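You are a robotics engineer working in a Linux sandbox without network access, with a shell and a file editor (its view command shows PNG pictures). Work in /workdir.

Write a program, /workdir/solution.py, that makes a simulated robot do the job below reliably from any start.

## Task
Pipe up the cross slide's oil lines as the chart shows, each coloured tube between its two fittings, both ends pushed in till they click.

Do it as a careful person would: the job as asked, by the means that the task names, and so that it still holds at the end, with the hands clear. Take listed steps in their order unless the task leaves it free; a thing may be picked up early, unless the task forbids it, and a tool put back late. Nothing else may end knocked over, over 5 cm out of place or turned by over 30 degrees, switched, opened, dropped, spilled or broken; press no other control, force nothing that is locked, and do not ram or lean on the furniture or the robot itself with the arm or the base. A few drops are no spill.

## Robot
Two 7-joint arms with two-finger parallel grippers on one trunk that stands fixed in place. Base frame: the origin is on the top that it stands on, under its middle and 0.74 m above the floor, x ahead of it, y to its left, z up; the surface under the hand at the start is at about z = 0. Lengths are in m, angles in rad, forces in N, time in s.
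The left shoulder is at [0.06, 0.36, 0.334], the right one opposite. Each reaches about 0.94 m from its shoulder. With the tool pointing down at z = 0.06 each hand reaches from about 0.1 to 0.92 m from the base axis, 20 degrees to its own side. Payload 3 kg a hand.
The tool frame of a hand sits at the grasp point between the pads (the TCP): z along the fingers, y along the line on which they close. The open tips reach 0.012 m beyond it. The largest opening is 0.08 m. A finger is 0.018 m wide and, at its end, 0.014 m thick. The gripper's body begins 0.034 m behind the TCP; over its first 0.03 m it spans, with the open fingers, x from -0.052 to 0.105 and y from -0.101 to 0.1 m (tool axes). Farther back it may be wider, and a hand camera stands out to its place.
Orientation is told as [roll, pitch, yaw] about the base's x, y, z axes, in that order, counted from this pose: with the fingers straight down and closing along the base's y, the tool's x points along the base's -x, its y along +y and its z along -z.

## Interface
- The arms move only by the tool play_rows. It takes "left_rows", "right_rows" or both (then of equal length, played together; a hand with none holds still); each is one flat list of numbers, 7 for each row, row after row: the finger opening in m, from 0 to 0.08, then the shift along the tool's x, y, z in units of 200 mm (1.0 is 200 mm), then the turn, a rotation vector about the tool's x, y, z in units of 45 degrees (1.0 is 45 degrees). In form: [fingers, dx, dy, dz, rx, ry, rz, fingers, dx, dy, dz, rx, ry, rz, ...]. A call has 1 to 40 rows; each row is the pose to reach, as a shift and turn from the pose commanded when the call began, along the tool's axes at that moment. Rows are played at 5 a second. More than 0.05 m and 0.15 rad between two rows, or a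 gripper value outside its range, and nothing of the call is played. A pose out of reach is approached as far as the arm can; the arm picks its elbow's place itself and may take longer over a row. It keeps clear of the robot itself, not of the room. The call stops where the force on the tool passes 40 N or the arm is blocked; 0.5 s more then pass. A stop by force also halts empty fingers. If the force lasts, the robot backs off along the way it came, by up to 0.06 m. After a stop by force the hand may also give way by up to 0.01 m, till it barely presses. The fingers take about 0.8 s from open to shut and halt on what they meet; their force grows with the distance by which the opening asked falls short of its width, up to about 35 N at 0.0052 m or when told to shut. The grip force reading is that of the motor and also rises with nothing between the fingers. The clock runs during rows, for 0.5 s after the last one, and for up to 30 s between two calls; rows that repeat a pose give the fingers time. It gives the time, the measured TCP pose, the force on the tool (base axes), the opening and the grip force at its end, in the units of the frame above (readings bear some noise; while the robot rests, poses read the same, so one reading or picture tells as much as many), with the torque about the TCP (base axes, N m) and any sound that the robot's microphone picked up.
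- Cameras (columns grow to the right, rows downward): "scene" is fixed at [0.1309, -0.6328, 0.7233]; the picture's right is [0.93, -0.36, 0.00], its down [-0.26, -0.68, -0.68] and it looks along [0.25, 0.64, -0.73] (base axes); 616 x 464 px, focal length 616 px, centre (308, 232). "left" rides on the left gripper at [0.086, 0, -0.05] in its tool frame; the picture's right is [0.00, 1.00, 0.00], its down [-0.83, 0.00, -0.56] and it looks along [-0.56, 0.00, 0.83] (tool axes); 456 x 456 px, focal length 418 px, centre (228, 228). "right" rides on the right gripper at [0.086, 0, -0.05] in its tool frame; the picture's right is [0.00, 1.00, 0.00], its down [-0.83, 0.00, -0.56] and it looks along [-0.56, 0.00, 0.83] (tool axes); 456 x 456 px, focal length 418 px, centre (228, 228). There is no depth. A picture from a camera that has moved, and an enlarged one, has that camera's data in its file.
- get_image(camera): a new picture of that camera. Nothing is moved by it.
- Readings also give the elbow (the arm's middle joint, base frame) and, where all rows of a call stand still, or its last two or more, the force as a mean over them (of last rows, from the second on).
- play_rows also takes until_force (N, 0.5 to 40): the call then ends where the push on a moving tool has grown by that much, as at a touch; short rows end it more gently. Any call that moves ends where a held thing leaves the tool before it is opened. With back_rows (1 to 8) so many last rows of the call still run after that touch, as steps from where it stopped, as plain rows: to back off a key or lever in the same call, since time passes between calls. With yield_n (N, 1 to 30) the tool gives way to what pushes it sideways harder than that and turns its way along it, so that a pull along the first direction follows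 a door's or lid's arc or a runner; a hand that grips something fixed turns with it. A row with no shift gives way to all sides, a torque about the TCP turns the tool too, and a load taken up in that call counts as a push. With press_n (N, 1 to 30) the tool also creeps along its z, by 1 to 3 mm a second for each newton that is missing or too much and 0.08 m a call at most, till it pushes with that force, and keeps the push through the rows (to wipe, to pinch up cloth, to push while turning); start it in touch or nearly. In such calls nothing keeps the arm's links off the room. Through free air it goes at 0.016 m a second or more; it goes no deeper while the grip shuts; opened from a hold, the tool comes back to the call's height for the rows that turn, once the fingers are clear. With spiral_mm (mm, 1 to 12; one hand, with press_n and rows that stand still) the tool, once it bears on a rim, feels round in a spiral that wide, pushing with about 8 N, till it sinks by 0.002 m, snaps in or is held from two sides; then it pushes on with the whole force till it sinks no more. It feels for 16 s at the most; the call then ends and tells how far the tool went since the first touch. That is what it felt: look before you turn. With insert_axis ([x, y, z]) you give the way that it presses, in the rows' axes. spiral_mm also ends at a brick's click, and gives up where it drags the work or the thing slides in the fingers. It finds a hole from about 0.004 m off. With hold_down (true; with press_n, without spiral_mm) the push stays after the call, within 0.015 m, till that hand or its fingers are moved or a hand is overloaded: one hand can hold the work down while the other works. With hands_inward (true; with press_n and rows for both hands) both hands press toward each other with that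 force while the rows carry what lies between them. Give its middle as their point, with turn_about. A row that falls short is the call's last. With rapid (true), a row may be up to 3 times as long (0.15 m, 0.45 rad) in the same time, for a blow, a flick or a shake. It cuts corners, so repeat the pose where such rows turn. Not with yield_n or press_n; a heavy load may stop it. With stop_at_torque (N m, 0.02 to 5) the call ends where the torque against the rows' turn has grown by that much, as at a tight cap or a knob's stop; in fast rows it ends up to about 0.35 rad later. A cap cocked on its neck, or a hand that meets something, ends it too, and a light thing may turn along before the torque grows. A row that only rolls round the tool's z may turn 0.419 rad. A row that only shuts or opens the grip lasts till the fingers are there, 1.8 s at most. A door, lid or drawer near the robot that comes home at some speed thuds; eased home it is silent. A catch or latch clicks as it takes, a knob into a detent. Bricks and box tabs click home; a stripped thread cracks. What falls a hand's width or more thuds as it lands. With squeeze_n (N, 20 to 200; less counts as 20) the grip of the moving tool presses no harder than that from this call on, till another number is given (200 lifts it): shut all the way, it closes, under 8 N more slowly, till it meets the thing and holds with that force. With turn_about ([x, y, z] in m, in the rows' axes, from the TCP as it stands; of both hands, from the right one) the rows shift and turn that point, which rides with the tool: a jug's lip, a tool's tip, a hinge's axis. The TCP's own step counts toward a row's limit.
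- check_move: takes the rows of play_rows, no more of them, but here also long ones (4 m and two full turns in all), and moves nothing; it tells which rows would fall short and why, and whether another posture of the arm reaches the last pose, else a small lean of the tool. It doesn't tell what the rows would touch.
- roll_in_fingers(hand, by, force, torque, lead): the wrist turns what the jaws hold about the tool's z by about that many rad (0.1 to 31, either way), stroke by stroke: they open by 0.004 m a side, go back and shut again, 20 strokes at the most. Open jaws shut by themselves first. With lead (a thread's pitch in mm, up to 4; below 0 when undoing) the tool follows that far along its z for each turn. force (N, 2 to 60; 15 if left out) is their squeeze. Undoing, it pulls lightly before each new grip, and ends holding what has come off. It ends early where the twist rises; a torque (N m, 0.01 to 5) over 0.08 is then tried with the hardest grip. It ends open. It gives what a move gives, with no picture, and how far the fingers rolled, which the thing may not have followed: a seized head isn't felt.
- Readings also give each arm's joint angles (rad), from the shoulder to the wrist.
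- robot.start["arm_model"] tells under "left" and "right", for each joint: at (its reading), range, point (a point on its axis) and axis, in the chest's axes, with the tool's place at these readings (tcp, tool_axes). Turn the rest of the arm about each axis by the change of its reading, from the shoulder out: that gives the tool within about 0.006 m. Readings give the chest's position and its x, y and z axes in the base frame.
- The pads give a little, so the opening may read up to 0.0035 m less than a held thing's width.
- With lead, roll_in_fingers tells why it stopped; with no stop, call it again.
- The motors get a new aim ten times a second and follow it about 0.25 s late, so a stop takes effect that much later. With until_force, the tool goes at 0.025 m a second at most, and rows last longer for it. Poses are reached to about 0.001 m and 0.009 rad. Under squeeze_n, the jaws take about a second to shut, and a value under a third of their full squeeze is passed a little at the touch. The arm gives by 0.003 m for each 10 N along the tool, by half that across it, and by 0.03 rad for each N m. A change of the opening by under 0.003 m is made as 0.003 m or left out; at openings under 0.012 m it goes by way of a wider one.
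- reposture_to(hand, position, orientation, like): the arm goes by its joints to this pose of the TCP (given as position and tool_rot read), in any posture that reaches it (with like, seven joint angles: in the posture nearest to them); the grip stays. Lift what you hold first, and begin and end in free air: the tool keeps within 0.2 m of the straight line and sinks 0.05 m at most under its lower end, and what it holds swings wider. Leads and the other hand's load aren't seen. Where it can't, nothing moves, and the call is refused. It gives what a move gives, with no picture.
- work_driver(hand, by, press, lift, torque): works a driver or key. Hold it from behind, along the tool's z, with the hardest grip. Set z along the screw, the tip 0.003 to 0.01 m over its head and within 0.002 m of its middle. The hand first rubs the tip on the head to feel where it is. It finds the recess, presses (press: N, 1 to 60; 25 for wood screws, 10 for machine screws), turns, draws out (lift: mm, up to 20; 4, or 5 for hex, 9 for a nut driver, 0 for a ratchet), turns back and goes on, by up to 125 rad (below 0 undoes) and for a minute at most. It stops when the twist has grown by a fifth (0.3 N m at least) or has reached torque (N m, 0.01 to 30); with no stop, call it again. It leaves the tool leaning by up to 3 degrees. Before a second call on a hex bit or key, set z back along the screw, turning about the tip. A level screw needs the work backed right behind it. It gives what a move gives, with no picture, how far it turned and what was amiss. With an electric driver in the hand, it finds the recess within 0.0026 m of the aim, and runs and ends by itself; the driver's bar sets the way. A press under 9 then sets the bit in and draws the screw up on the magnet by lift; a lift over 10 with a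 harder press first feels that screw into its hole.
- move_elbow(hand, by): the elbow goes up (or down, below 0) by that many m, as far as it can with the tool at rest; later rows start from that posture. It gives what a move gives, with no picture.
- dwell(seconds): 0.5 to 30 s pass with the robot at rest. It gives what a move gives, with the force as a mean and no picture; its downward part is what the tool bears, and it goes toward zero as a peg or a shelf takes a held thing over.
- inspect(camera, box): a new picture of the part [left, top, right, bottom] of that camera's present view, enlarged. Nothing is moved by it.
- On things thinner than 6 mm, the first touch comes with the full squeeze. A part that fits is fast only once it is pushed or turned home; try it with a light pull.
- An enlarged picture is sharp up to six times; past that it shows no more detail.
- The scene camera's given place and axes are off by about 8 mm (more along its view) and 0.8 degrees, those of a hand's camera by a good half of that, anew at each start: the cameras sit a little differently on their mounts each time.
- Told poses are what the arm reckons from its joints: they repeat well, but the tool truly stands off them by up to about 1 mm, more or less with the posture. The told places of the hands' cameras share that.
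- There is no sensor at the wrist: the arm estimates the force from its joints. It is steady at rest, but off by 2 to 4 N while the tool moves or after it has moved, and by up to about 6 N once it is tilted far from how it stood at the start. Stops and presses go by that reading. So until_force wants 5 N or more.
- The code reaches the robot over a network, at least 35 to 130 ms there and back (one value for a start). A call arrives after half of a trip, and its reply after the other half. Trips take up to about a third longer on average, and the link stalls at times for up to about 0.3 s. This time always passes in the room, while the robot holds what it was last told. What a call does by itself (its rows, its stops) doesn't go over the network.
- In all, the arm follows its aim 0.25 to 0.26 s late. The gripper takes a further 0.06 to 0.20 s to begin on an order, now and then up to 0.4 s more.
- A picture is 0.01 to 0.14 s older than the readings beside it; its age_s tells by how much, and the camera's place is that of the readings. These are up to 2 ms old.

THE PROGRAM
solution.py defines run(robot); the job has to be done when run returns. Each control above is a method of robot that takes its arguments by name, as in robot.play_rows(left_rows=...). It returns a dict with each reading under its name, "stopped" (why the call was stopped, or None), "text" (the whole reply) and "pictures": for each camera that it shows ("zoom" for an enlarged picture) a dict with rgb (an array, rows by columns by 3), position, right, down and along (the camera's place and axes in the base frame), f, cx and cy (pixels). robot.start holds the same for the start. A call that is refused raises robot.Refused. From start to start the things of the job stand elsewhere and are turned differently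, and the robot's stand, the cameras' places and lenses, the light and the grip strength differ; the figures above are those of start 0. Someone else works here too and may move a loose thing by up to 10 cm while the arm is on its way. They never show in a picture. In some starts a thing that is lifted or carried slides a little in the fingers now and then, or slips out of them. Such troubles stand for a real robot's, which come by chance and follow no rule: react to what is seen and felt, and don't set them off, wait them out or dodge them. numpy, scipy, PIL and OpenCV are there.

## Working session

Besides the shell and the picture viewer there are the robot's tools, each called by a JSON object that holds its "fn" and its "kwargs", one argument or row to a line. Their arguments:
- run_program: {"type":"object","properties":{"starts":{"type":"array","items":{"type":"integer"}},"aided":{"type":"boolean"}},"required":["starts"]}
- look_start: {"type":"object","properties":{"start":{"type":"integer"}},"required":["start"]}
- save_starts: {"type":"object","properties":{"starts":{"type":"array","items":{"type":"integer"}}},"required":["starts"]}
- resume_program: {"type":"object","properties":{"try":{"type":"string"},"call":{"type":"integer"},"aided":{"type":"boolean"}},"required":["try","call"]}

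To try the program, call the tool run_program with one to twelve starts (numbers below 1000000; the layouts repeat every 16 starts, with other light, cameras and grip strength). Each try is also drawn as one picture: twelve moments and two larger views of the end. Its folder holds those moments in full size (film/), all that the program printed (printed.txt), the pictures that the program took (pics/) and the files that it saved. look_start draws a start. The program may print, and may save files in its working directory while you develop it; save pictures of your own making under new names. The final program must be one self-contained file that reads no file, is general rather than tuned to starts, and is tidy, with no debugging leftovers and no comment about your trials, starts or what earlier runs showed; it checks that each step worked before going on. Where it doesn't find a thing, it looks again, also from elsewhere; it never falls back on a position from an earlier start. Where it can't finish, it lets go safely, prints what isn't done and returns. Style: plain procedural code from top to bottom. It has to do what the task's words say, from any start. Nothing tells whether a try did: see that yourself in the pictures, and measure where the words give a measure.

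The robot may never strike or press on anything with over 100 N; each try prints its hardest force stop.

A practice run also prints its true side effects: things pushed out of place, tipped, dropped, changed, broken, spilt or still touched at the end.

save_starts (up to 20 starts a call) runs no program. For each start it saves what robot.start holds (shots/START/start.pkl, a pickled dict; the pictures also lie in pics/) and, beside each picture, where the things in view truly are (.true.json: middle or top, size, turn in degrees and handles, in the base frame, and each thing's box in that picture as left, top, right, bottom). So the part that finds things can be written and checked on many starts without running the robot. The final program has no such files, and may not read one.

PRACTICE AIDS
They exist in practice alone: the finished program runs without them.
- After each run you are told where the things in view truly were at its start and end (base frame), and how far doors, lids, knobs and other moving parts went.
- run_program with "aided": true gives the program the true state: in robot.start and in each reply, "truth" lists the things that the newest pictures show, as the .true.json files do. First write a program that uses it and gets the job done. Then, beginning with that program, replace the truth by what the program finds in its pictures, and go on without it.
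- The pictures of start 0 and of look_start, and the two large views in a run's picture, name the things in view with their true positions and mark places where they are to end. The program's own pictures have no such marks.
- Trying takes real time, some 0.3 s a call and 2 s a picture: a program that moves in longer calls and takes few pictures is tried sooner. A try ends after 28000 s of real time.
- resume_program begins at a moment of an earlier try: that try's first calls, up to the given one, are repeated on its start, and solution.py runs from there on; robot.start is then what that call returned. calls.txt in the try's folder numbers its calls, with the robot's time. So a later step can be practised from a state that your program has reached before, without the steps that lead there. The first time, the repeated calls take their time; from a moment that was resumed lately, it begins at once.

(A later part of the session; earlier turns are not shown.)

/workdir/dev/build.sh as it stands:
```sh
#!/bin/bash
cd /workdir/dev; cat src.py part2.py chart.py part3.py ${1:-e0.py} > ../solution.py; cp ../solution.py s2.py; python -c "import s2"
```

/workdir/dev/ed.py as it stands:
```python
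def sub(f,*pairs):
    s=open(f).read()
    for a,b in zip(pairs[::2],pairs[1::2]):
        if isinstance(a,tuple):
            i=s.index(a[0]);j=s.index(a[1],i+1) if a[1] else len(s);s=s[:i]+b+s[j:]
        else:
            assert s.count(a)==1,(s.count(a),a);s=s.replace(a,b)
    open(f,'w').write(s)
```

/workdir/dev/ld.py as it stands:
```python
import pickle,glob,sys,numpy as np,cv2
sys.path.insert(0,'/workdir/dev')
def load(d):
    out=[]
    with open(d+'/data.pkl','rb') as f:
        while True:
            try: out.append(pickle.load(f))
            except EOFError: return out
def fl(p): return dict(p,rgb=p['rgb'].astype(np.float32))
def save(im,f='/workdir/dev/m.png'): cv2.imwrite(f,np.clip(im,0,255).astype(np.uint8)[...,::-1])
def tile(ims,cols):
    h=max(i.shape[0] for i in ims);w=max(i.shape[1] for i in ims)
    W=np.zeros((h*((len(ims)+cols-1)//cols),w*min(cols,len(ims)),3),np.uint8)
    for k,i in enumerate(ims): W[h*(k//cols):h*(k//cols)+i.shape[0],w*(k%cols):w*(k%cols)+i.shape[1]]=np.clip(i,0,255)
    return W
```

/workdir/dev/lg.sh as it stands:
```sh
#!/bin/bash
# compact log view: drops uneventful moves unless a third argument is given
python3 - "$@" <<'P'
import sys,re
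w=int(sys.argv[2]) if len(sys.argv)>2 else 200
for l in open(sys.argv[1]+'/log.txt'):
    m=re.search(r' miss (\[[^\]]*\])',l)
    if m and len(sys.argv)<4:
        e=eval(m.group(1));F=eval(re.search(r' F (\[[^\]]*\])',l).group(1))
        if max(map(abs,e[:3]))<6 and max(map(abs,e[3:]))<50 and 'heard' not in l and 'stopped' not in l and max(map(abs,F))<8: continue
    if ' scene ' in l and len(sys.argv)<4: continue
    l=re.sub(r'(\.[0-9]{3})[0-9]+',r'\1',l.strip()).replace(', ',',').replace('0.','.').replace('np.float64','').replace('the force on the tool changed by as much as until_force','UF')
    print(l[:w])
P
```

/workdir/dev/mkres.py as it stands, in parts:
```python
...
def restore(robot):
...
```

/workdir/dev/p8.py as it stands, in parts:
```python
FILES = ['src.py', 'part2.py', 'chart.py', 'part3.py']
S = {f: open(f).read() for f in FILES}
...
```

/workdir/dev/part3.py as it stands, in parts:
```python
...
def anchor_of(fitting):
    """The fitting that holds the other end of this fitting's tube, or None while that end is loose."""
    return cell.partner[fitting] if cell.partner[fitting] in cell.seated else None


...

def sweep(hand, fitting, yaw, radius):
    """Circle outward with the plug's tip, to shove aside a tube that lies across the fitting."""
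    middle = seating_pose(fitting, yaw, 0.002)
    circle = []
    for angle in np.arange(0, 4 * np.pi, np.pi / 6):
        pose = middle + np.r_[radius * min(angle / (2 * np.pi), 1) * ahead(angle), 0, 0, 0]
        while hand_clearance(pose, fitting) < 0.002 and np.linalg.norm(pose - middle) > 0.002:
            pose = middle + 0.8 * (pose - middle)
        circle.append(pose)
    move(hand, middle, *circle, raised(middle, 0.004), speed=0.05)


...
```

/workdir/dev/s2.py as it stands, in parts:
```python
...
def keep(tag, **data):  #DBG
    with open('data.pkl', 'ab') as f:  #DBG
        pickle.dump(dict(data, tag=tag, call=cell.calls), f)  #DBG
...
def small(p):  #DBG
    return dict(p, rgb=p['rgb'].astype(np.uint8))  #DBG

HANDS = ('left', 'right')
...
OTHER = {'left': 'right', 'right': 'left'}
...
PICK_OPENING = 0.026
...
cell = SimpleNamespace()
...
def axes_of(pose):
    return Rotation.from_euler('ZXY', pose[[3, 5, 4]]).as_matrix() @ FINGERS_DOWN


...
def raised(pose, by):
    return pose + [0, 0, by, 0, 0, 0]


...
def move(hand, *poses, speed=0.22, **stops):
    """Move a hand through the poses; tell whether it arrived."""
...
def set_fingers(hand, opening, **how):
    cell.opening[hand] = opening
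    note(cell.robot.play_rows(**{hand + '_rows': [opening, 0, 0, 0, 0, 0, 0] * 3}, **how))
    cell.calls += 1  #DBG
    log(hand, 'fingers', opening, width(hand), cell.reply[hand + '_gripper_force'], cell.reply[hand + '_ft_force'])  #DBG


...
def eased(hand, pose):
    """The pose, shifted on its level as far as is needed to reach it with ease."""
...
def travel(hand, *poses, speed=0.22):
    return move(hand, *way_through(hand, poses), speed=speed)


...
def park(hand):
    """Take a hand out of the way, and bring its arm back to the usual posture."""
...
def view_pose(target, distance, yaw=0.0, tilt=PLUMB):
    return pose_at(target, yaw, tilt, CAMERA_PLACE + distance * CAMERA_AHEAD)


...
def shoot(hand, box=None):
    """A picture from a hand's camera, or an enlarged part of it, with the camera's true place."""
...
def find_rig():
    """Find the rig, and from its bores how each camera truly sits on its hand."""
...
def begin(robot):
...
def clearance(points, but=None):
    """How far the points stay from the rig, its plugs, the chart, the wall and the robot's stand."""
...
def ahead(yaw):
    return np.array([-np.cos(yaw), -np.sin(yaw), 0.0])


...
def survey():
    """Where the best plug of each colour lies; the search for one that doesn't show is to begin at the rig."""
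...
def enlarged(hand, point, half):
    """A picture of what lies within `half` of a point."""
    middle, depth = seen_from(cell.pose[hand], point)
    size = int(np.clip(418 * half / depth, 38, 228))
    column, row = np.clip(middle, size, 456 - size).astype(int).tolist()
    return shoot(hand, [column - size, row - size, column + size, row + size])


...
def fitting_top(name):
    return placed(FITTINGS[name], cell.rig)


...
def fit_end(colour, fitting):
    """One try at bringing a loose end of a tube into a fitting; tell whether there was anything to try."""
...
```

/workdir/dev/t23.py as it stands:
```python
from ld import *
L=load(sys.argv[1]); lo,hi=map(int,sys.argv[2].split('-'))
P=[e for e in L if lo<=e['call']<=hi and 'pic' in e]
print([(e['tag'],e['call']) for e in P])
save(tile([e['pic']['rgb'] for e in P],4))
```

```bash
cd /workdir/dev; cat > r5.py <<'E'
def run(robot):
    restore(robot)
    top = fitting_top('IN')
    cell.opening['right'] = 0.0
    travel('left', eased('left', view_pose(top + (0, 0, 0.06), 0.36, -1.1, -0.6)))
    def look():
        keep('side', pic=small(enlarged('left', top + (0, 0, 0.06), 0.085)))
        keep('own', pic=small(shoot('right', [98, 196, 358, 456])))
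    look()
    set_fingers('right', PICK_OPENING)
    here = cell.pose['right']
    move('right', raised(here, 0.02), speed=0.1)
    set_fingers('right', 0.04)
    look()
    for by in (0.05, 0.07, 0.08, 0.09, 0.10, 0.12):
        move('right', raised(here, by), speed=0.05)
        look()
E
python3 mkres.py r5.py 033_start95:306 032_start91:351 031_start75:312 | cut -c1-100
```

```text
{640.2: {'run': '033_start95', 'call': 306, 'rig': [0.3189062120284429, 0.1494902329492528, -1.71446
```

{"fn": "resume_program", "kwargs": {
  "try": "033_start95",
  "call": 306
}}

```text
start 95: the program ran to its end; ended at 674 s after 26 calls; force stops 3, the hardest at 40 N; side effects: none; picture: runs/034_start95/film.png
truly, at the start (base frame, m): red oil tube middle [0.305, -0.152, 0.004]; yellow oil tube middle [0.474, 0.363, 0.003]; yellow tube end middle [0.386, 0.426, 0.006], turned -115.0 degrees; yellow tube end middle [0.365, 0.381, 0.006], turned -115.0 degrees; green oil tube middle [0.327, -0.208, 0.004]; green tube end middle [0.221, -0.222, 0.006], turned -70.0 degrees; green tube end middle [0.233, -0.268, 0.006], turned -68.0 degrees; white oil tube middle [0.477, 0.515, 0.003]; white tube end middle [0.4, 0.592, 0.006], turned -122.0 degrees; white tube end middle [0.374, 0.549, 0.006], turned -122.0 degrees; orange oil tube middle [0.335, 0.317, 0.006]; orange tube end middle [0.252, 0.383, 0.006], turned -118.0 degrees; orange tube end middle [0.229, 0.338, 0.006], turned -118.0 degrees; black oil tube middle [0.465, -0.068, 0.003]; black tube end middle [0.356, -0.06, 0.006], turned -81.0 degrees; black tube end middle [0.364, -0.11, 0.006], turned -81.0 degrees
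truly, at the end (base frame, m): red oil tube middle [0.118, 0.033, 0.009]; red tube end middle [0.24, 0.023, 0.006], turned -82.0 degrees; yellow oil tube middle [0.347, 0.088, 0.052]; yellow tube end middle [0.248, -0.023, 0.007], turned 128.0 degrees; yellow tube end middle [0.319, 0.209, 0.045], turned -125.0 degrees; green oil tube middle [0.314, -0.093, 0.003]; white oil tube middle [0.477, 0.515, 0.003]; white tube end middle [0.4, 0.592, 0.006], turned -122.0 degrees; white tube end middle [0.374, 0.549, 0.006], turned -122.0 degrees; orange oil tube middle [0.414, 0.094, 0.072]; black oil tube middle [0.416, 0.098, 0.066]; black tube end middle [0.319, 0.05, 0.044], turned -122.0 degrees; oil line chart middle [0.657, -0.014, 0.133], turned -92.0 degrees
```

```bash
cd /workdir/dev; cat > e7.py <<'E'


def release(hand, fitting):
    top = fitting_top(fitting); other = OTHER[hand]
    watch = fitting == 'IN' and hand == 'right'
    if watch:
        travel('left', eased('left', view_pose(top + (0, 0, 0.06), 0.36, -1.1, -0.6)))
    def look():
        if watch:
            keep('side', pic=small(enlarged('left', top + (0, 0, 0.06), 0.085)))
    look()
    if watch: keep('side', pic=small(shoot('right', [98, 196, 358, 456])))
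    set_fingers(hand, PICK_OPENING)
    here = cell.pose[hand]
    move(hand, raised(here, 0.02), speed=0.1)
    spread = fitting_top(fitting) + (0, 0, 0.02) + np.outer((-0.05, -0.035, 0.035, 0.05), axes_of(here)[:, 1])
    set_fingers(hand, 0.07 if clearance(spread, fitting) > 0.008 else 0.04)
    look()
    for by in (0.05, 0.08, 0.11):
        move(hand, raised(here, by), speed=0.05)
        look()
    travel(hand, eased(hand, raised(here, 0.16)), speed=0.12)
    if watch: park('left')


def run(robot):
    begin(robot)
    for hand in HANDS:
        park(hand)
    find_rig()
    lines = {'red': ('OUT', 'IN'), 'yellow': ('1', 'WAY'), 'green': ('2', 'GIB'), 'white': ('3', 'NUT'), 'orange': ('4', 'STOP'), 'black': ('5', 'SCREW')}
    cell.partner = {near: far for ends in lines.values() for near, far in (ends, ends[::-1])}
    cell.places = survey()
    cell.seated['1'] = SimpleNamespace(colour='yellow', hand='left', yaw=0, lift=0.0, misses=0, pushed_again=False)
    cell.colour = 'red'
    for _ in range(6):
        empty = [name for name in lines['red'] if name not in cell.seated]
        if empty: fit_end('red', empty[0])
    print(cell.popped, list(cell.seated))
E
./build.sh e7.py
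```

```text
(no output)
```

{"fn": "run_program", "kwargs": {
  "starts": [95,91,75,88,79,104],
  "aided": true
}}

```text
start 95: the program ran to its end; ended at 241 s after 114 calls; force stops 0; side effects: none; picture: runs/035_start95/film.png
truly, at the start (base frame, m): red oil tube middle [0.305, -0.152, 0.004]; yellow oil tube middle [0.474, 0.363, 0.003]; yellow tube end middle [0.386, 0.426, 0.006], turned -115.0 degrees; yellow tube end middle [0.365, 0.381, 0.006], turned -115.0 degrees; green oil tube middle [0.327, -0.208, 0.004]; green tube end middle [0.221, -0.222, 0.006], turned -70.0 degrees; green tube end middle [0.233, -0.268, 0.006], turned -68.0 degrees; white oil tube middle [0.477, 0.515, 0.003]; white tube end middle [0.4, 0.592, 0.006], turned -122.0 degrees; white tube end middle [0.374, 0.549, 0.006], turned -122.0 degrees; orange oil tube middle [0.335, 0.317, 0.006]; orange tube end middle [0.252, 0.383, 0.006], turned -118.0 degrees; orange tube end middle [0.229, 0.338, 0.006], turned -118.0 degrees; black oil tube middle [0.465, -0.068, 0.003]; black tube end middle [0.356, -0.06, 0.006], turned -81.0 degrees; black tube end middle [0.364, -0.11, 0.006], turned -81.0 degrees
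truly, at the end (base frame, m): red oil tube middle [0.338, 0.283, 0.054]; red tube end middle [0.427, 0.286, 0.05], turned -17.0 degrees; red tube end middle [0.319, 0.25, 0.044], turned -153.0 degrees; yellow oil tube middle [0.474, 0.363, 0.003]; yellow tube end middle [0.386, 0.426, 0.006], turned -115.0 degrees; yellow tube end middle [0.365, 0.381, 0.006], turned -115.0 degrees; green oil tube middle [0.293, -0.085, 0.004]; green tube end middle [0.27, -0.177, 0.006], turned -4.0 degrees; green tube end middle [0.244, -0.186, 0.007], turned -30.0 degrees; white oil tube middle [0.473, 0.515, 0.003]; white tube end middle [0.4, 0.592, 0.006], turned -122.0 degrees; white tube end middle [0.366, 0.552, 0.006], turned -123.0 degrees; orange oil tube middle [0.335, 0.317, 0.006]; orange tube end middle [0.252, 0.383, 0.006], turned -118.0 degrees; orange tube end middle [0.229, 0.338, 0.006], turned -118.0 degrees; black oil tube middle [0.465, -0.068, 0.003]
False ['1', 'OUT', 'IN']

start 91: the program ran to its end; ended at 237 s after 109 calls; force stops 0; side effects: none; picture: runs/035_start91/film.png
truly, at the start (base frame, m): red oil tube middle [0.51, -0.26, 0.003]; red tube end middle [0.435, -0.179, 0.006], turned -94.0 degrees; red tube end middle [0.431, -0.229, 0.006], turned -94.0 degrees; yellow oil tube middle [0.3, 0.183, 0.011]; yellow tube end middle [0.23, 0.264, 0.006], turned -126.0 degrees; yellow tube end middle [0.2, 0.224, 0.006], turned -126.0 degrees; green oil tube middle [0.454, -0.385, 0.003]; green tube end middle [0.366, -0.321, 0.006], turned -113.0 degrees; green tube end middle [0.346, -0.367, 0.006], turned -113.0 degrees; white oil tube middle [0.355, 0.398, 0.003]; white tube end middle [0.267, 0.463,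 0.006], turned -114.0 degrees; white tube end middle [0.247, 0.417, 0.006], turned -114.0 degrees; orange oil tube middle [0.475, 0.285, 0.003]; orange tube end middle [0.373, 0.323, 0.006], turned -97.0 degrees; orange tube end middle [0.367, 0.273, 0.006], turned -97.0 degrees; black oil tube middle [0.308, -0.182, 0.003]
truly, at the end (base frame, m): red oil tube middle [0.353, 0.203, 0.038]; red tube end middle [0.272, 0.205, 0.011], turned 136.0 degrees; red tube end middle [0.427, 0.185, 0.05], turned -19.0 degrees; yellow oil tube middle [0.3, 0.183, 0.011]; yellow tube end middle [0.23, 0.264, 0.006], turned -126.0 degrees; yellow tube end middle [0.2, 0.224, 0.006], turned -126.0 degrees; green oil tube middle [0.454, -0.385, 0.003]; green tube end middle [0.366, -0.321, 0.006], turned -113.0 degrees; green tube end middle [0.346, -0.367, 0.006], turned -113.0 degrees; white oil tube middle [0.355, 0.398, 0.003]; white tube end middle [0.267, 0.463, 0.006], turned -114.0 degrees; white tube end middle [0.247, 0.417, 0.006], turned -114.0 degrees; orange oil tube middle [0.475, 0.286, 0.003]; orange tube end middle [0.373, 0.323, 0.006], turned -97.0 degrees; orange tube end middle [0.366, 0.273, 0.006], turned -93.0 degrees; black oil tube middle [0.308, -0.182, 0.003]
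True ['1', 'OUT', 'IN']

start 75: the program ran to its end; ended at 226 s after 108 calls; force stops 0; side effects: none; picture: runs/035_start75/film.png
truly, at the start (base frame, m): red oil tube middle [0.51, -0.26, 0.003]; red tube end middle [0.435, -0.179, 0.006], turned -94.0 degrees; red tube end middle [0.431, -0.229, 0.006], turned -94.0 degrees; yellow oil tube middle [0.3, 0.183, 0.011]; yellow tube end middle [0.23, 0.264, 0.006], turned -126.0 degrees; yellow tube end middle [0.2, 0.224, 0.006], turned -126.0 degrees; green oil tube middle [0.454, -0.385, 0.003]; green tube end middle [0.366, -0.321, 0.006], turned -113.0 degrees; green tube end middle [0.346, -0.367, 0.006], turned -113.0 degrees; white oil tube middle [0.355, 0.398, 0.003]; white tube end middle [0.267, 0.463, 0.006], turned -114.0 degrees; white tube end middle [0.247, 0.417, 0.006], turned -114.0 degrees; orange oil tube middle [0.475, 0.285, 0.003]; orange tube end middle [0.373, 0.323, 0.006], turned -97.0 degrees; orange tube end middle [0.367, 0.273, 0.006], turned -97.0 degrees; black oil tube middle [0.308, -0.182, 0.003]
truly, at the end (base frame, m): red oil tube middle [0.348, 0.172, 0.061]; red tube end middle [0.319, 0.149, 0.045], turned 58.0 degrees; red tube end middle [0.427, 0.185, 0.051], turned -19.0 degrees; yellow oil tube middle [0.3, 0.183, 0.011]; yellow tube end middle [0.23, 0.264, 0.006], turned -126.0 degrees; yellow tube end middle [0.2, 0.224, 0.006], turned -126.0 degrees; green oil tube middle [0.454, -0.385, 0.003]; green tube end middle [0.366, -0.321, 0.006], turned -113.0 degrees; green tube end middle [0.346, -0.367, 0.006], turned -113.0 degrees; white oil tube middle [0.355, 0.398, 0.003]; white tube end middle [0.267, 0.463, 0.006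], turned -114.0 degrees; white tube end middle [0.247, 0.417, 0.006], turned -114.0 degrees; orange oil tube middle [0.475, 0.285, 0.003]; orange tube end middle [0.373, 0.323, 0.006], turned -97.0 degrees; orange tube end middle [0.367, 0.273, 0.006], turned -96.0 degrees; black oil tube middle [0.308, -0.182, 0.003]
False ['1', 'OUT', 'IN']

start 88: the program ran to its end; ended at 227 s after 109 calls; force stops 0; side effects: none; picture: runs/035_start88/film.png
truly, at the start (base frame, m): red oil tube middle [0.334, -0.208, 0.003]; red tube end middle [0.236, -0.16, 0.006], turned -102.0 degrees; red tube end middle [0.226, -0.209, 0.006], turned -102.0 degrees; yellow oil tube middle [0.279, 0.208, 0.003]; yellow tube end middle [0.18, 0.19, 0.006], turned -81.0 degrees; yellow tube end middle [0.188, 0.14, 0.006], turned -81.0 degrees; green oil tube middle [0.435, -0.414, 0.003]; green tube end middle [0.352, -0.342, 0.006], turned -118.0 degrees; green tube end middle [0.329, -0.387, 0.006], turned -118.0 degrees; white oil tube middle [0.376, 0.445, 0.003]; white tube end middle [0.308, 0.53, 0.006], turned -129.0 degrees; white tube end middle [0.277, 0.491, 0.006], turned -129.0 degrees; orange oil tube middle [0.287, 0.355, 0.003]; orange tube end middle [0.18, 0.374, 0.006], turned -87.0 degrees; orange tube end middle [0.183, 0.324, 0.006], turned -87.0 degrees; black oil tube middle [0.3, 0.021, 0.03]
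truly, at the end (base frame, m): red oil tube middle [0.344, 0.184, 0.05]; red tube end middle [0.427, 0.185, 0.05], turned -19.0 degrees; red tube end middle [0.319, 0.15, 0.044], turned -122.0 degrees; yellow oil tube middle [0.279, 0.208, 0.003]; yellow tube end middle [0.18, 0.19, 0.006], turned -81.0 degrees; yellow tube end middle [0.188, 0.14, 0.006], turned -81.0 degrees; green oil tube middle [0.435, -0.414, 0.003]; green tube end middle [0.352, -0.342, 0.006], turned -118.0 degrees; green tube end middle [0.329, -0.387, 0.006], turned -118.0 degrees; white oil tube middle [0.376, 0.445, 0.003]; white tube end middle [0.308, 0.53, 0.006], turned -129.0 degrees; white tube end middle [0.277, 0.491, 0.006], turned -129.0 degrees; orange oil tube middle [0.287, 0.355, 0.003]; orange tube end middle [0.18, 0.374, 0.006], turned -87.0 degrees; orange tube end middle [0.183, 0.324, 0.006], turned -87.0 degrees; black oil tube middle [0.3, 0.021, 0.03]
False ['1', 'OUT', 'IN']

start 79: the program ran to its end; ended at 228 s after 107 calls; force stops 0; side effects: none; picture: runs/035_start79/film.png
truly, at the start (base frame, m): red oil tube middle [0.305, -0.152, 0.004]; red tube end middle [0.198, -0.128, 0.006], turned -90.0 degrees; red tube end middle [0.201, -0.178, 0.006], turned -88.0 degrees; yellow oil tube middle [0.474, 0.363, 0.003]; yellow tube end middle [0.386, 0.426, 0.006], turned -115.0 degrees; yellow tube end middle [0.365, 0.381, 0.006], turned -115.0 degrees; green oil tube middle [0.327, -0.208, 0.004]; green tube end middle [0.221, -0.222, 0.006], turned -70.0 degrees; green tube end middle [0.233, -0.268, 0.006], turned -68.0 degrees; white oil tube middle [0.477, 0.515, 0.003]; white tube end middle [0.4, 0.592, 0.006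], turned -122.0 degrees; white tube end middle [0.374, 0.549, 0.006], turned -122.0 degrees; orange oil tube middle [0.335, 0.317, 0.006]; orange tube end middle [0.252, 0.383, 0.006], turned -118.0 degrees; orange tube end middle [0.229, 0.338, 0.006], turned -118.0 degrees; black oil tube middle [0.465, -0.068, 0.003]
truly, at the end (base frame, m): red oil tube middle [0.342, 0.281, 0.054]; red tube end middle [0.427, 0.285, 0.05], turned -20.0 degrees; red tube end middle [0.319, 0.249, 0.044], turned -121.0 degrees; yellow oil tube middle [0.474, 0.363, 0.003]; yellow tube end middle [0.386, 0.426, 0.006], turned -115.0 degrees; yellow tube end middle [0.365, 0.381, 0.006], turned -115.0 degrees; green oil tube middle [0.284, -0.086, 0.004]; green tube end middle [0.264, -0.181, 0.006], turned -3.0 degrees; green tube end middle [0.239, -0.186, 0.007], turned -29.0 degrees; white oil tube middle [0.477, 0.515, 0.003]; white tube end middle [0.4, 0.592, 0.006], turned -122.0 degrees; white tube end middle [0.374, 0.549, 0.006], turned -122.0 degrees; orange oil tube middle [0.335, 0.317, 0.006]; orange tube end middle [0.252, 0.383, 0.006], turned -118.0 degrees; orange tube end middle [0.229, 0.338, 0.006], turned -119.0 degrees; black oil tube middle [0.465, -0.068, 0.003]
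False ['1', 'OUT', 'IN']

start 104: the program ran to its end; ended at 226 s after 109 calls; force stops 0; side effects: none; picture: runs/035_start104/film.png
truly, at the start (base frame, m): red oil tube middle [0.334, -0.208, 0.003]; red tube end middle [0.236, -0.16, 0.006], turned -102.0 degrees; red tube end middle [0.226, -0.209, 0.006], turned -102.0 degrees; yellow oil tube middle [0.279, 0.208, 0.003]; yellow tube end middle [0.18, 0.19, 0.006], turned -81.0 degrees; yellow tube end middle [0.188, 0.14, 0.006], turned -81.0 degrees; green oil tube middle [0.435, -0.414, 0.003]; green tube end middle [0.352, -0.342, 0.006], turned -118.0 degrees; green tube end middle [0.329, -0.387, 0.006], turned -118.0 degrees; white oil tube middle [0.376, 0.445, 0.003]; white tube end middle [0.308, 0.53, 0.006], turned -129.0 degrees; white tube end middle [0.277, 0.491, 0.006], turned -129.0 degrees; orange oil tube middle [0.287, 0.355, 0.003]; orange tube end middle [0.18, 0.374, 0.006], turned -87.0 degrees; orange tube end middle [0.183, 0.324, 0.006], turned -87.0 degrees; black oil tube middle [0.3, 0.021, 0.03]
truly, at the end (base frame, m): red oil tube middle [0.344, 0.184, 0.05]; red tube end middle [0.427, 0.185, 0.05], turned -19.0 degrees; red tube end middle [0.319, 0.15, 0.044], turned -121.0 degrees; yellow oil tube middle [0.279, 0.208, 0.003]; yellow tube end middle [0.18, 0.19, 0.006], turned -81.0 degrees; yellow tube end middle [0.188, 0.14, 0.006], turned -81.0 degrees; green oil tube middle [0.435, -0.414, 0.003]; green tube end middle [0.352, -0.342, 0.006], turned -118.0 degrees; green tube end middle [0.329, -0.387, 0.006], turned -118.0 degrees; white oil tube middle [0.376, 0.445, 0.003]; white tube end middle [0.308, 0.53, 0.006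], turned -129.0 degrees; white tube end middle [0.277, 0.491, 0.006], turned -129.0 degrees; orange oil tube middle [0.287, 0.355, 0.003]; orange tube end middle [0.18, 0.374, 0.006], turned -87.0 degrees; orange tube end middle [0.183, 0.324, 0.006], turned -87.0 degrees; black oil tube middle [0.3, 0.021, 0.03]
False ['1', 'OUT', 'IN']
```

```bash
cd /workdir/dev; ./build.sh; cat > t38.py <<'E'
from ld import *
import cv2
rows=[]
for d in sys.argv[1:]:
    P=[e['pic']['rgb'] for e in load(d) if e['tag']=='side'][:6]
    rows.append(np.concatenate([cv2.resize(p,(260,260),interpolation=cv2.INTER_AREA) for p in P],1))
cv2.imwrite('m.png',np.concatenate(rows)[...,::-1])
E
python3 t38.py ../runs/035_start{91,75,95,88}; ./lg.sh ../runs/035_start91 200 all | tail -12 | cut -c1-170
```

```text
[92 214] right to [.319,.150,.062,.0,.0] miss [0,1,2,5,4,-3] q [1.12,.52,-.01,2.12,.02,.51,1.08] F [-1.5,-2.6,3.4] w .012
[93 218] PRESS IN -2.0 ['the right : [-.000,-.000,-.007]','heard: snap'] [-.6,.1,-.4] .012
[94 221] left to [.400,.361,.232,-1.1,-.6] miss [-1,0,-1,3,0,2] q [.45,-.71,-.76,2.99,.22,.55,-1.5] F [-.9,-.4,1.1] w .079
[97 223] right fingers .026 .025 .0 [.0,-.9,-.9]
[98 224] right to [.318,.150,.075,.005,-.002] miss [0,0,0,0,0,2] q [1.12,.49,-.02,2.13,.01,.52,1.09] F [-.8,-3.0,-2.5] w .025
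[99 226] right fingers .04 .039 .0 [-.6,-2.4,-2.4]
[101 228] right to [.318,.150,.105,.005,-.002] miss [0,0,-1,0,0,2] q [1.12,.42,-.01,2.14,.01,.57,1.09] F [-1.0,-1.0,-3.2] w .039
[103 230] right to [.318,.150,.135,.005,-.002] miss [0,1,2,0,2,-3] q [1.12,.36,-.01,2.14,.0,.65,1.09] F [-.1,-1.4,-.2] w .04  ['heard: pop']
[105 231] right to [.318,.150,.165,.005,-.002] miss [0,0,0,0,2,-3] q [1.11,.3,-.01,2.13,.0,.71,1.09] F [-1.8,-.4,.6] w .04
[107 233] right to [.318,.150,.215,.005,-.002] miss [0,0,-1,0,-7,0] q [1.11,.21,-.01,2.12,-.01,.81,1.1] F [1.3,-1.6,-.1] w .04
[108 237] left to [.4,.58,.38,.0,.598] miss [2,0,1,0,1,2] q [-.21,-.12,-.22,2.05,-.26,1.76,-.39] F [-.6,-2.7,.5] w .079
[109 237] scene seated [[.272,.205,.011],[.427,.185,.05]] [.318,.150,.214,.005]
```

View /workdir/dev/m.png

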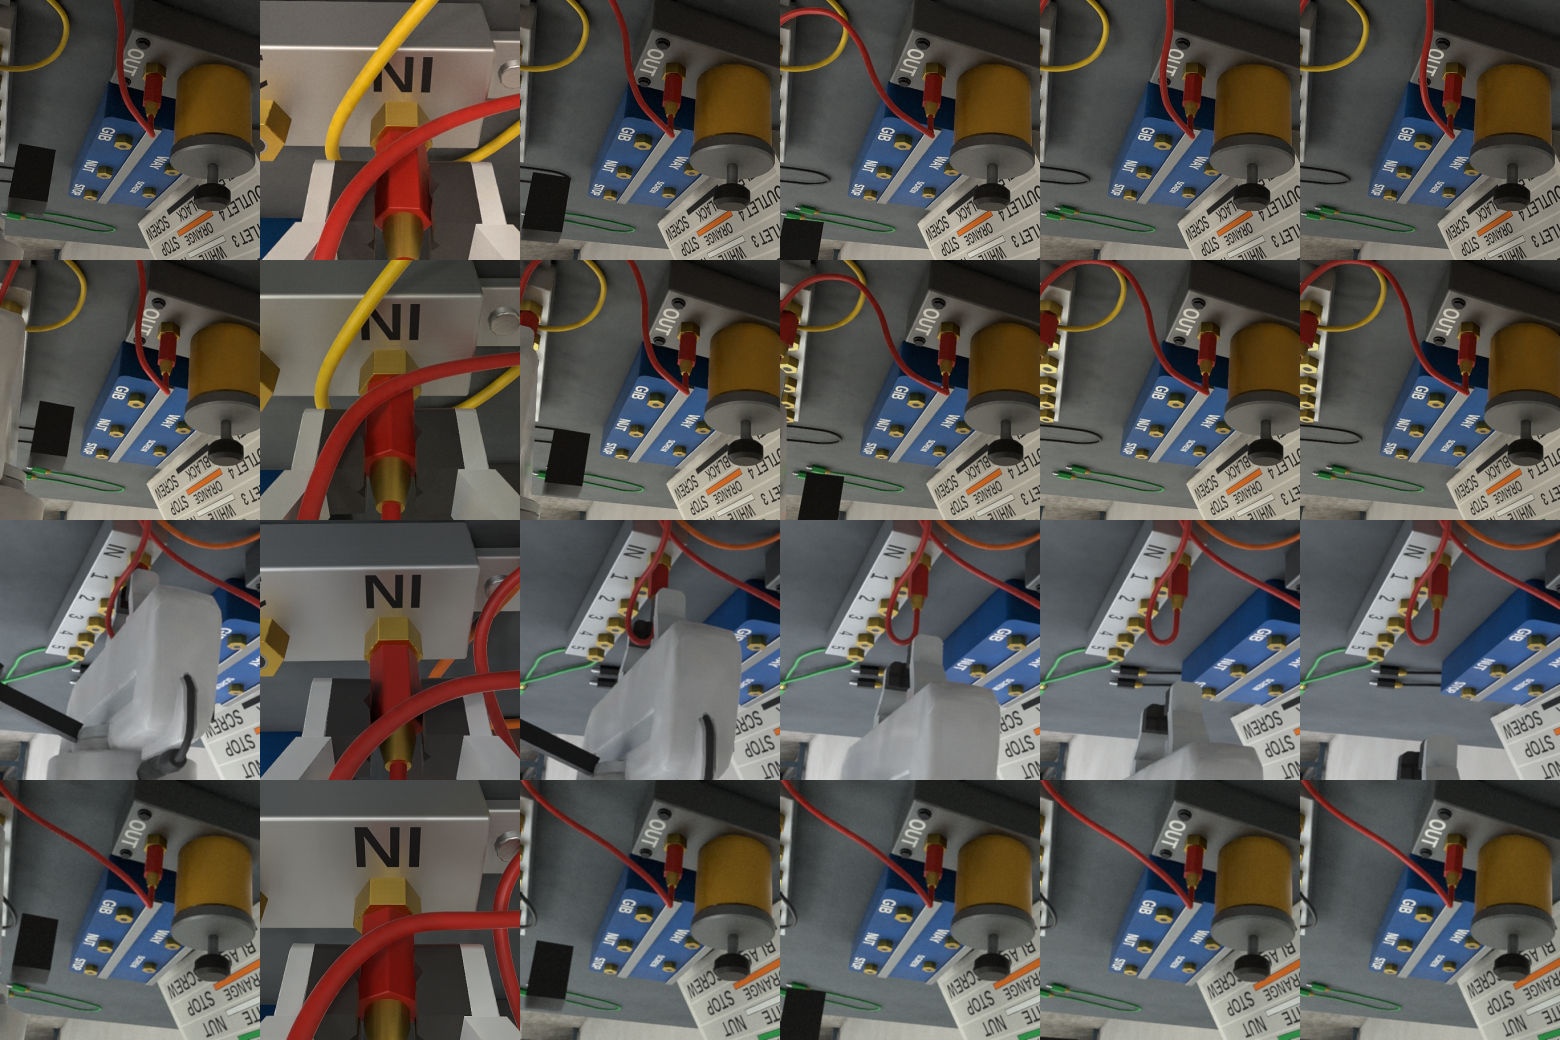

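```bash
cd /workdir/dev; cat > r5.py <<'E'
def run(robot):
    restore(robot)
    cell.opening['right'] = 0.0
    def look():
        keep('side', pic=small(shoot('right', [78, 156, 378, 456])))
    look()
    set_fingers('right', PICK_OPENING)
    look()
    here = cell.pose['right']
    move('right', raised(here, 0.02), speed=0.1)
    look()
    set_fingers('right', 0.04)
    look()
    for by in (0.03, 0.04, 0.05, 0.06, 0.07, 0.08, 0.09, 0.11):
        move('right', raised(here, by), speed=0.05)
        look()
E
python3 mkres.py r5.py 035_start91:93 035_start75:92 | cut -c1-100; grep -n PRESS ../runs/035_start75/log.txt | cut -c1-50
```

```text
{217.5: {'run': '035_start91', 'call': 93, 'rig': [0.3194501154240225, 0.05010325463870401, -3.88897
70:[59 140] PRESS OUT -0.8 ['the left : [-0.0004, 
101:[92 208] PRESS IN -2.3 ['the right : [0.0, -0.
```

{"fn": "resume_program", "kwargs": {
  "try": "035_start91",
  "call": 93,
  "aided": true
}}

```text
start 91: the program ran to its end; ended at 235 s after 23 calls; force stops 0; side effects: none; picture: runs/036_start91/film.png
truly, at the start (base frame, m): red oil tube middle [0.51, -0.26, 0.003]; red tube end middle [0.435, -0.179, 0.006], turned -94.0 degrees; red tube end middle [0.431, -0.229, 0.006], turned -94.0 degrees; yellow oil tube middle [0.3, 0.183, 0.011]; yellow tube end middle [0.23, 0.264, 0.006], turned -126.0 degrees; yellow tube end middle [0.2, 0.224, 0.006], turned -126.0 degrees; green oil tube middle [0.454, -0.385, 0.003]; green tube end middle [0.366, -0.321, 0.006], turned -113.0 degrees; green tube end middle [0.346, -0.367, 0.006], turned -113.0 degrees; white oil tube middle [0.355, 0.398, 0.003]; white tube end middle [0.267, 0.463, 0.006], turned -114.0 degrees; white tube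 end middle [0.247, 0.417, 0.006], turned -114.0 degrees; orange oil tube middle [0.475, 0.285, 0.003]; orange tube end middle [0.373, 0.323, 0.006], turned -97.0 degrees; orange tube end middle [0.367, 0.273, 0.006], turned -97.0 degrees; black oil tube middle [0.308, -0.182, 0.003]
truly, at the end (base frame, m): red oil tube middle [0.35, 0.205, 0.039]; red tube end middle [0.324, 0.204, 0.015], turned 13.0 degrees; red tube end middle [0.427, 0.185, 0.05], turned -19.0 degrees; yellow oil tube middle [0.301, 0.185, 0.011]; yellow tube end middle [0.23, 0.264, 0.006], turned -125.0 degrees; yellow tube end middle [0.2, 0.224, 0.006], turned -126.0 degrees; green oil tube middle [0.454, -0.385, 0.003]; green tube end middle [0.366, -0.321, 0.006], turned -113.0 degrees; green tube end middle [0.346, -0.367, 0.006], turned -113.0 degrees; white oil tube middle [0.355, 0.398, 0.003]; white tube end middle [0.267, 0.463, 0.006], turned -114.0 degrees; white tube end middle [0.247, 0.417, 0.006], turned -114.0 degrees; orange oil tube middle [0.475, 0.286, 0.003]; orange tube end middle [0.373, 0.323, 0.006], turned -97.0 degrees; orange tube end middle [0.366, 0.273, 0.006], turned -93.0 degrees; black oil tube middle [0.308, -0.182, 0.003]
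```

```bash
cd /workdir/dev; python3 t23.py ../runs/036_start91 0-999 >/dev/null; ./lg.sh ../runs/036_start91 200 all | sed -E 's/ q \[[^]]*\]//' | cut -c1-170
```

```text
[95 219] right fingers .026 .025 .1 [-.4,-.7,-.9]
[97 221] right to [.319,.150,.075,.005,.001] miss [0,0,0,0,-1,1] F [-1.1,-.6,-1.4] w .025
[99 222] right fingers .04 .039 .0 [-1.1,-.3,-1.2]
[101 224] right to [.319,.150,.085,.005,.001] miss [0,0,0,0,-1,0] F [.0,-1.1,-2.6] w .039
[103 226] right to [.319,.150,.095,.005,.001] miss [0,0,0,0,-1,1] F [.2,-2.5,-3.3] w .039
[105 227] right to [.319,.150,.105,.005,.001] miss [0,0,-1,0,-1,1] F [-1.2,-1.4,-4.8] w .039
[107 229] right to [.319,.150,.115,.005,.001] miss [0,0,-2,0,6,1] F [-.8,.2,-1.4] w .039
[109 230] right to [.319,.150,.125,.005,.001] miss [0,0,3,0,1,-6] F [-1.8,-1.6,-.4] w .04  ['heard: pop']
[111 232] right to [.319,.150,.135,.005,.001] miss [0,0,-1,1,-3,4] F [-2.3,-2.2,.3] w .04
[113 233] right to [.319,.150,.145,.005,.001] miss [0,0,0,0,-1,-1] F [.8,-1.6,-.4] w .04
[115 235] right to [.319,.150,.165,.005,.001] miss [1,1,0,0,-1,-1] F [-.2,-3.3,-1.5] w .04
```

View /workdir/dev/m.png

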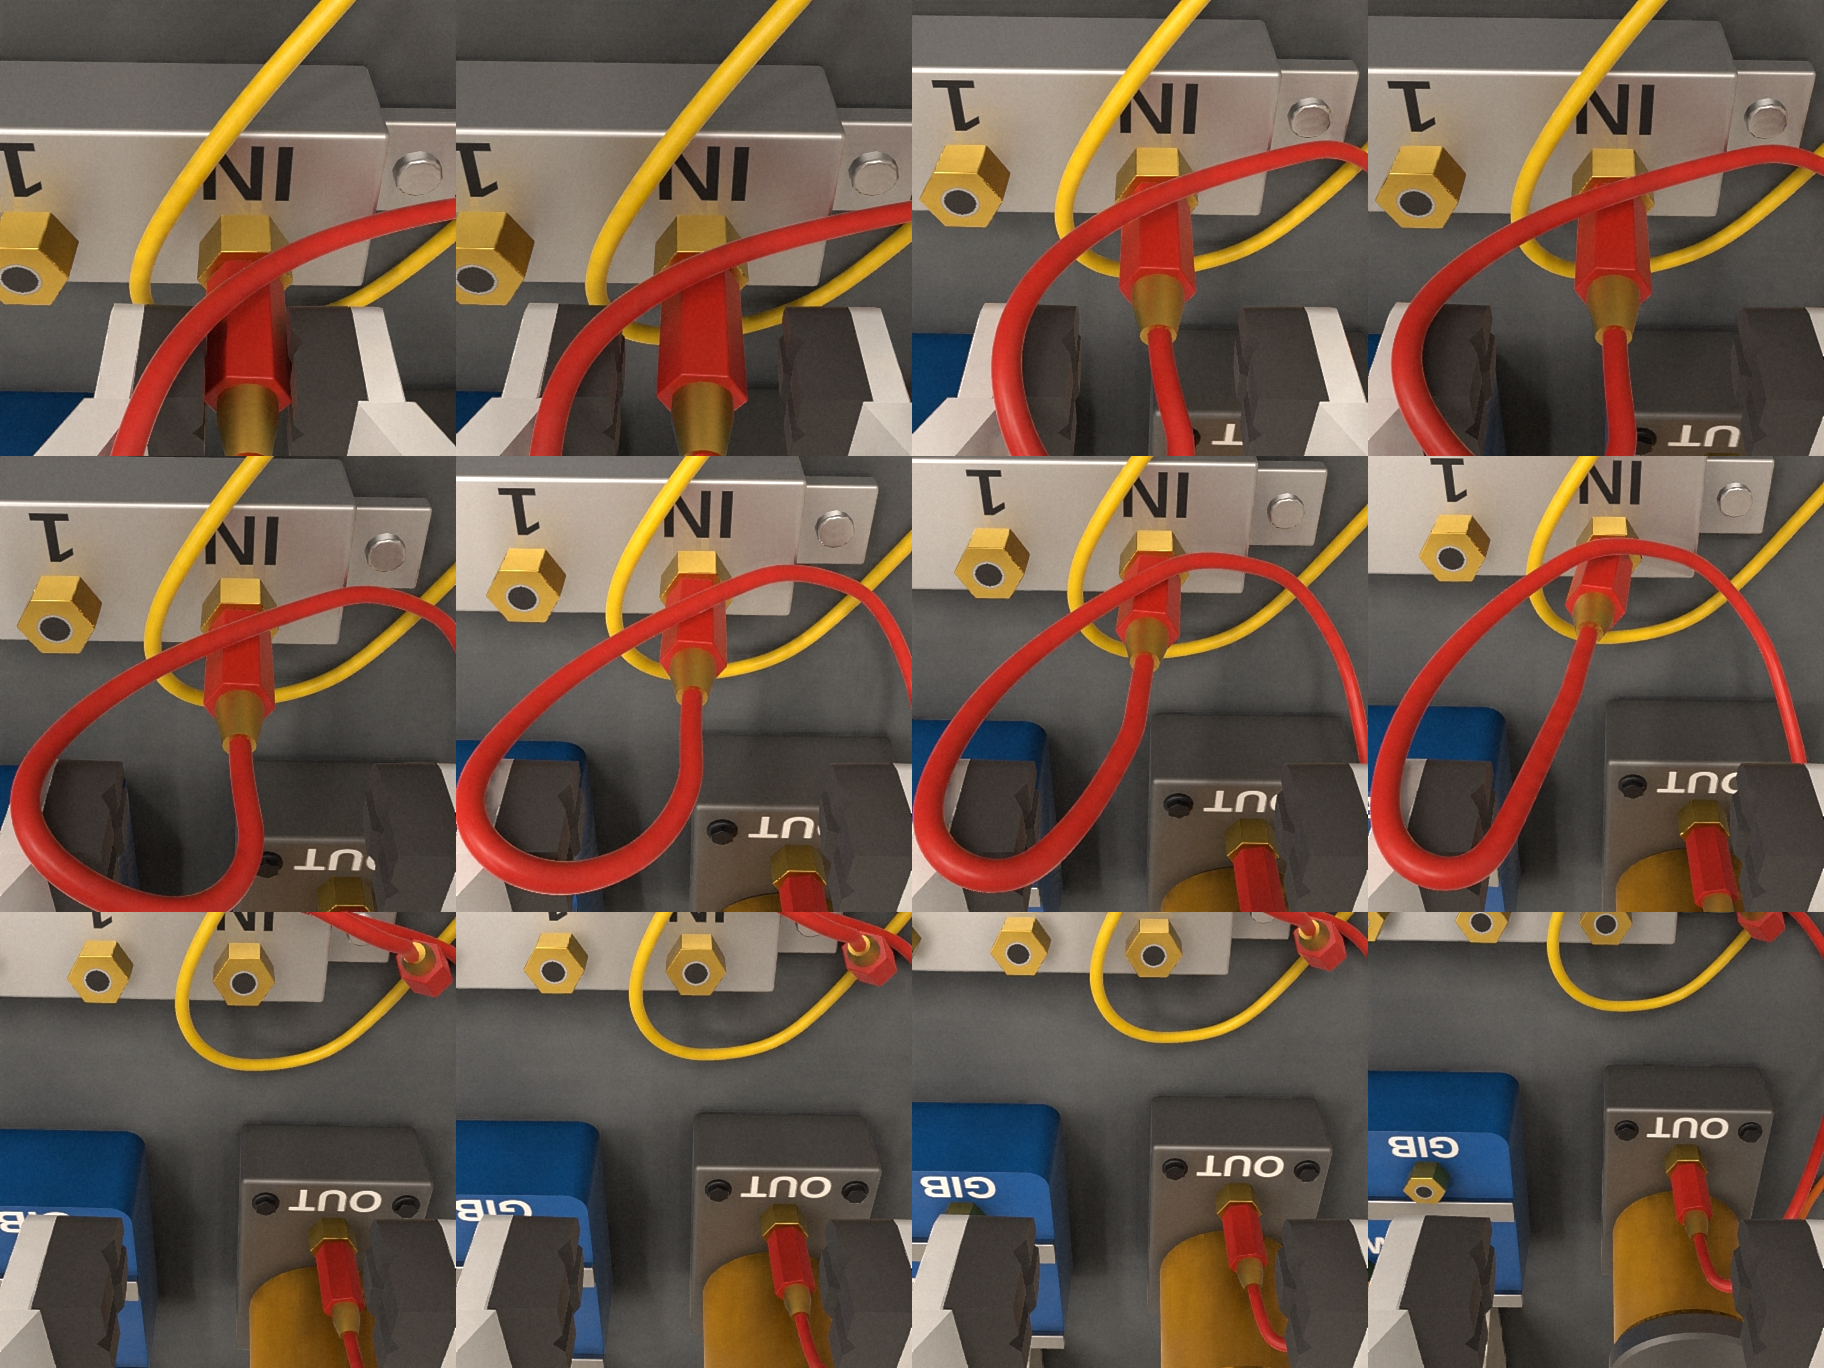

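```bash
cd /workdir/dev; cat > r5.py <<'E'
def run(robot):
    restore(robot)
    hand = 'right'
    cell.opening[hand] = 0.0
    def look():
        keep('side', pic=small(shoot(hand, [78, 156, 378, 456])))
    set_fingers(hand, PICK_OPENING)
    here = cell.pose[hand]
    move(hand, raised(here, 0.02), speed=0.1)
    set_fingers(hand, 0.04)
    look()
    for by, side in ((0.025, 0.018), (0.035, 0.018), (0.035, -0.018), (0.045, -0.018), (0.06, 0), (0.08, 0), (0.12, 0)):
        move(hand, raised(here, by) + np.r_[side * ahead(here[3]), 0, 0, 0], speed=0.05)
        look()
E
python3 mkres.py r5.py 035_start91:93 035_start75:92 | cut -c1-10
```

```text
{217.5: {'
```

{"fn": "resume_program", "kwargs": {
  "try": "035_start91",
  "call": 93,
  "aided": true
}}

```text
start 91: the program ran to its end; ended at 234 s after 18 calls; force stops 0; side effects: none; picture: runs/037_start91/film.png
truly, at the start (base frame, m): red oil tube middle [0.51, -0.26, 0.003]; red tube end middle [0.435, -0.179, 0.006], turned -94.0 degrees; red tube end middle [0.431, -0.229, 0.006], turned -94.0 degrees; yellow oil tube middle [0.3, 0.183, 0.011]; yellow tube end middle [0.23, 0.264, 0.006], turned -126.0 degrees; yellow tube end middle [0.2, 0.224, 0.006], turned -126.0 degrees; green oil tube middle [0.454, -0.385, 0.003]; green tube end middle [0.366, -0.321, 0.006], turned -113.0 degrees; green tube end middle [0.346, -0.367, 0.006], turned -113.0 degrees; white oil tube middle [0.355, 0.398, 0.003]; white tube end middle [0.267, 0.463, 0.006], turned -114.0 degrees; white tube end middle [0.247, 0.417, 0.006], turned -114.0 degrees; orange oil tube middle [0.475, 0.285, 0.003]; orange tube end middle [0.373, 0.323, 0.006], turned -97.0 degrees; orange tube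 end middle [0.367, 0.273, 0.006], turned -97.0 degrees; black oil tube middle [0.308, -0.182, 0.003]
truly, at the end (base frame, m): red oil tube middle [0.35, 0.18, 0.052]; red tube end middle [0.319, 0.15, 0.044], turned 27.0 degrees; red tube end middle [0.427, 0.185, 0.05], turned -19.0 degrees; yellow oil tube middle [0.3, 0.183, 0.011]; yellow tube end middle [0.23, 0.264, 0.006], turned -126.0 degrees; yellow tube end middle [0.2, 0.224, 0.006], turned -126.0 degrees; green oil tube middle [0.454, -0.385, 0.003]; green tube end middle [0.366, -0.321, 0.006], turned -113.0 degrees; green tube end middle [0.346, -0.367, 0.006], turned -113.0 degrees; white oil tube middle [0.355, 0.398, 0.003]; white tube end middle [0.267, 0.463, 0.006], turned -114.0 degrees; white tube end middle [0.247, 0.417, 0.006], turned -114.0 degrees; orange oil tube middle [0.475, 0.286, 0.003]; orange tube end middle [0.373, 0.323, 0.006], turned -97.0 degrees; orange tube end middle [0.366, 0.273, 0.006], turned -93.0 degrees; black oil tube middle [0.308, -0.182, 0.003]
```

```bash
cd /workdir/dev; R=$(ls -d ../runs/* | tail -1); python3 t23.py $R 0-999 >/dev/null; ./lg.sh $R 200 all | sed -E 's/ q \[[^]]*\]//' | cut -c1-170; python3 -c "
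import cv2;m=cv2.imread('m.png');cv2.imwrite('m.png',cv2.resize(m,None,fx=.6,fy=.6,interpolation=cv2.INTER_AREA))"
```

```text
[94 219] right fingers .026 .025 .0 [-.5,-.8,-.6]
[95 220] right to [.319,.150,.075,.005,.001] miss [0,-1,-1,0,-1,0] F [.2,-1.6,-1.0] w .025
[96 222] right fingers .04 .039 .0 [-.5,-1.1,-.7]
[98 223] right to [.301,.150,.080,.005,.001] miss [0,0,-1,2,-1,1] F [1.1,-.9,-.5] w .039
[100 225] right to [.301,.150,.090,.005,.001] miss [1,0,-1,2,0,-1] F [.4,-.4,-2.8] w .039
[102 227] right to [.337,.150,.090,.005,.001] miss [-1,-1,0,0,1,-1] F [-1.9,-2.1,.0] w .04
[104 228] right to [.337,.150,.100,.005,.001] miss [0,1,1,0,-1,-1] F [-2.2,-1.9,-.3] w .04
[106 230] right to [.319,.150,.115,.005,.001] miss [0,0,0,0,-1,-1] F [-1.1,-1.9,-.7] w .04
[108 232] right to [.319,.150,.135,.005,.001] miss [0,0,0,0,-1,-1] F [-2.0,-2.1,.0] w .04
[110 234] right to [.319,.150,.175,.005,.001] miss [0,0,0,0,-1,-1] F [-.1,-2.3,-1.4] w .04
```

View /workdir/dev/m.png

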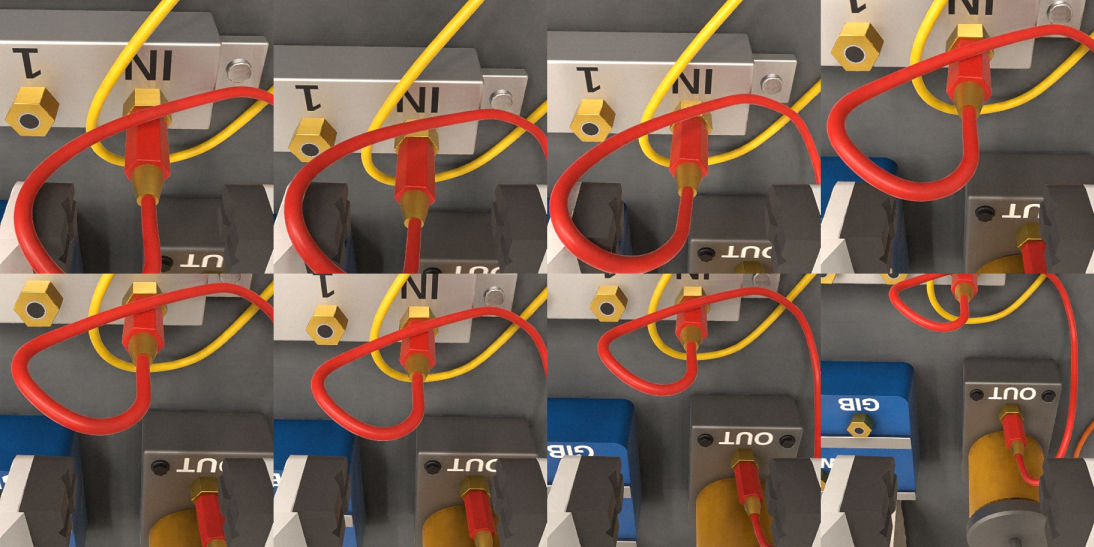

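```bash
cd /workdir/dev; python3 - <<'E'
from ed import sub
sub('part3.py',
('def release(hand, fitting):','def sweep('),
'''def release(hand, fitting):
    """Let a seated plug go. The fingers spread as they rise, or else sway, so that its tube slides off their pads."""
    set_fingers(hand, PICK_OPENING)
    here = cell.pose[hand]
    move(hand, raised(here, 0.02), speed=0.1)
    spread = fitting_top(fitting) + (0, 0, 0.02) + np.outer((-0.05, -0.035, 0.035, 0.05), axes_of(here)[:, 1])
    roomy = clearance(spread, fitting) > 0.008
    set_fingers(hand, 0.07 if roomy else 0.04)
    if anchor_of(fitting) and not roomy:
        sway = np.r_[0.018 * ahead(here[3]), 0, 0, 0]
        move(hand, raised(here + sway, 0.03), raised(here - sway, 0.04), speed=0.04)
    move(hand, raised(here, 0.08), speed=0.05)
    travel(hand, eased(hand, raised(here, 0.16)), speed=0.12)


''')
E
cat > r5.py <<'E'
def run(robot):
    restore(robot)
    cell.opening['right'] = 0.0
    cell.seated['1'] = cell.seated['OUT']
    release('right', 'IN')
    print(cell.popped)
E
python3 mkres.py r5.py 035_start91:93 035_start75:92 | cut -c1-10
```

```text
{217.5: {'
```

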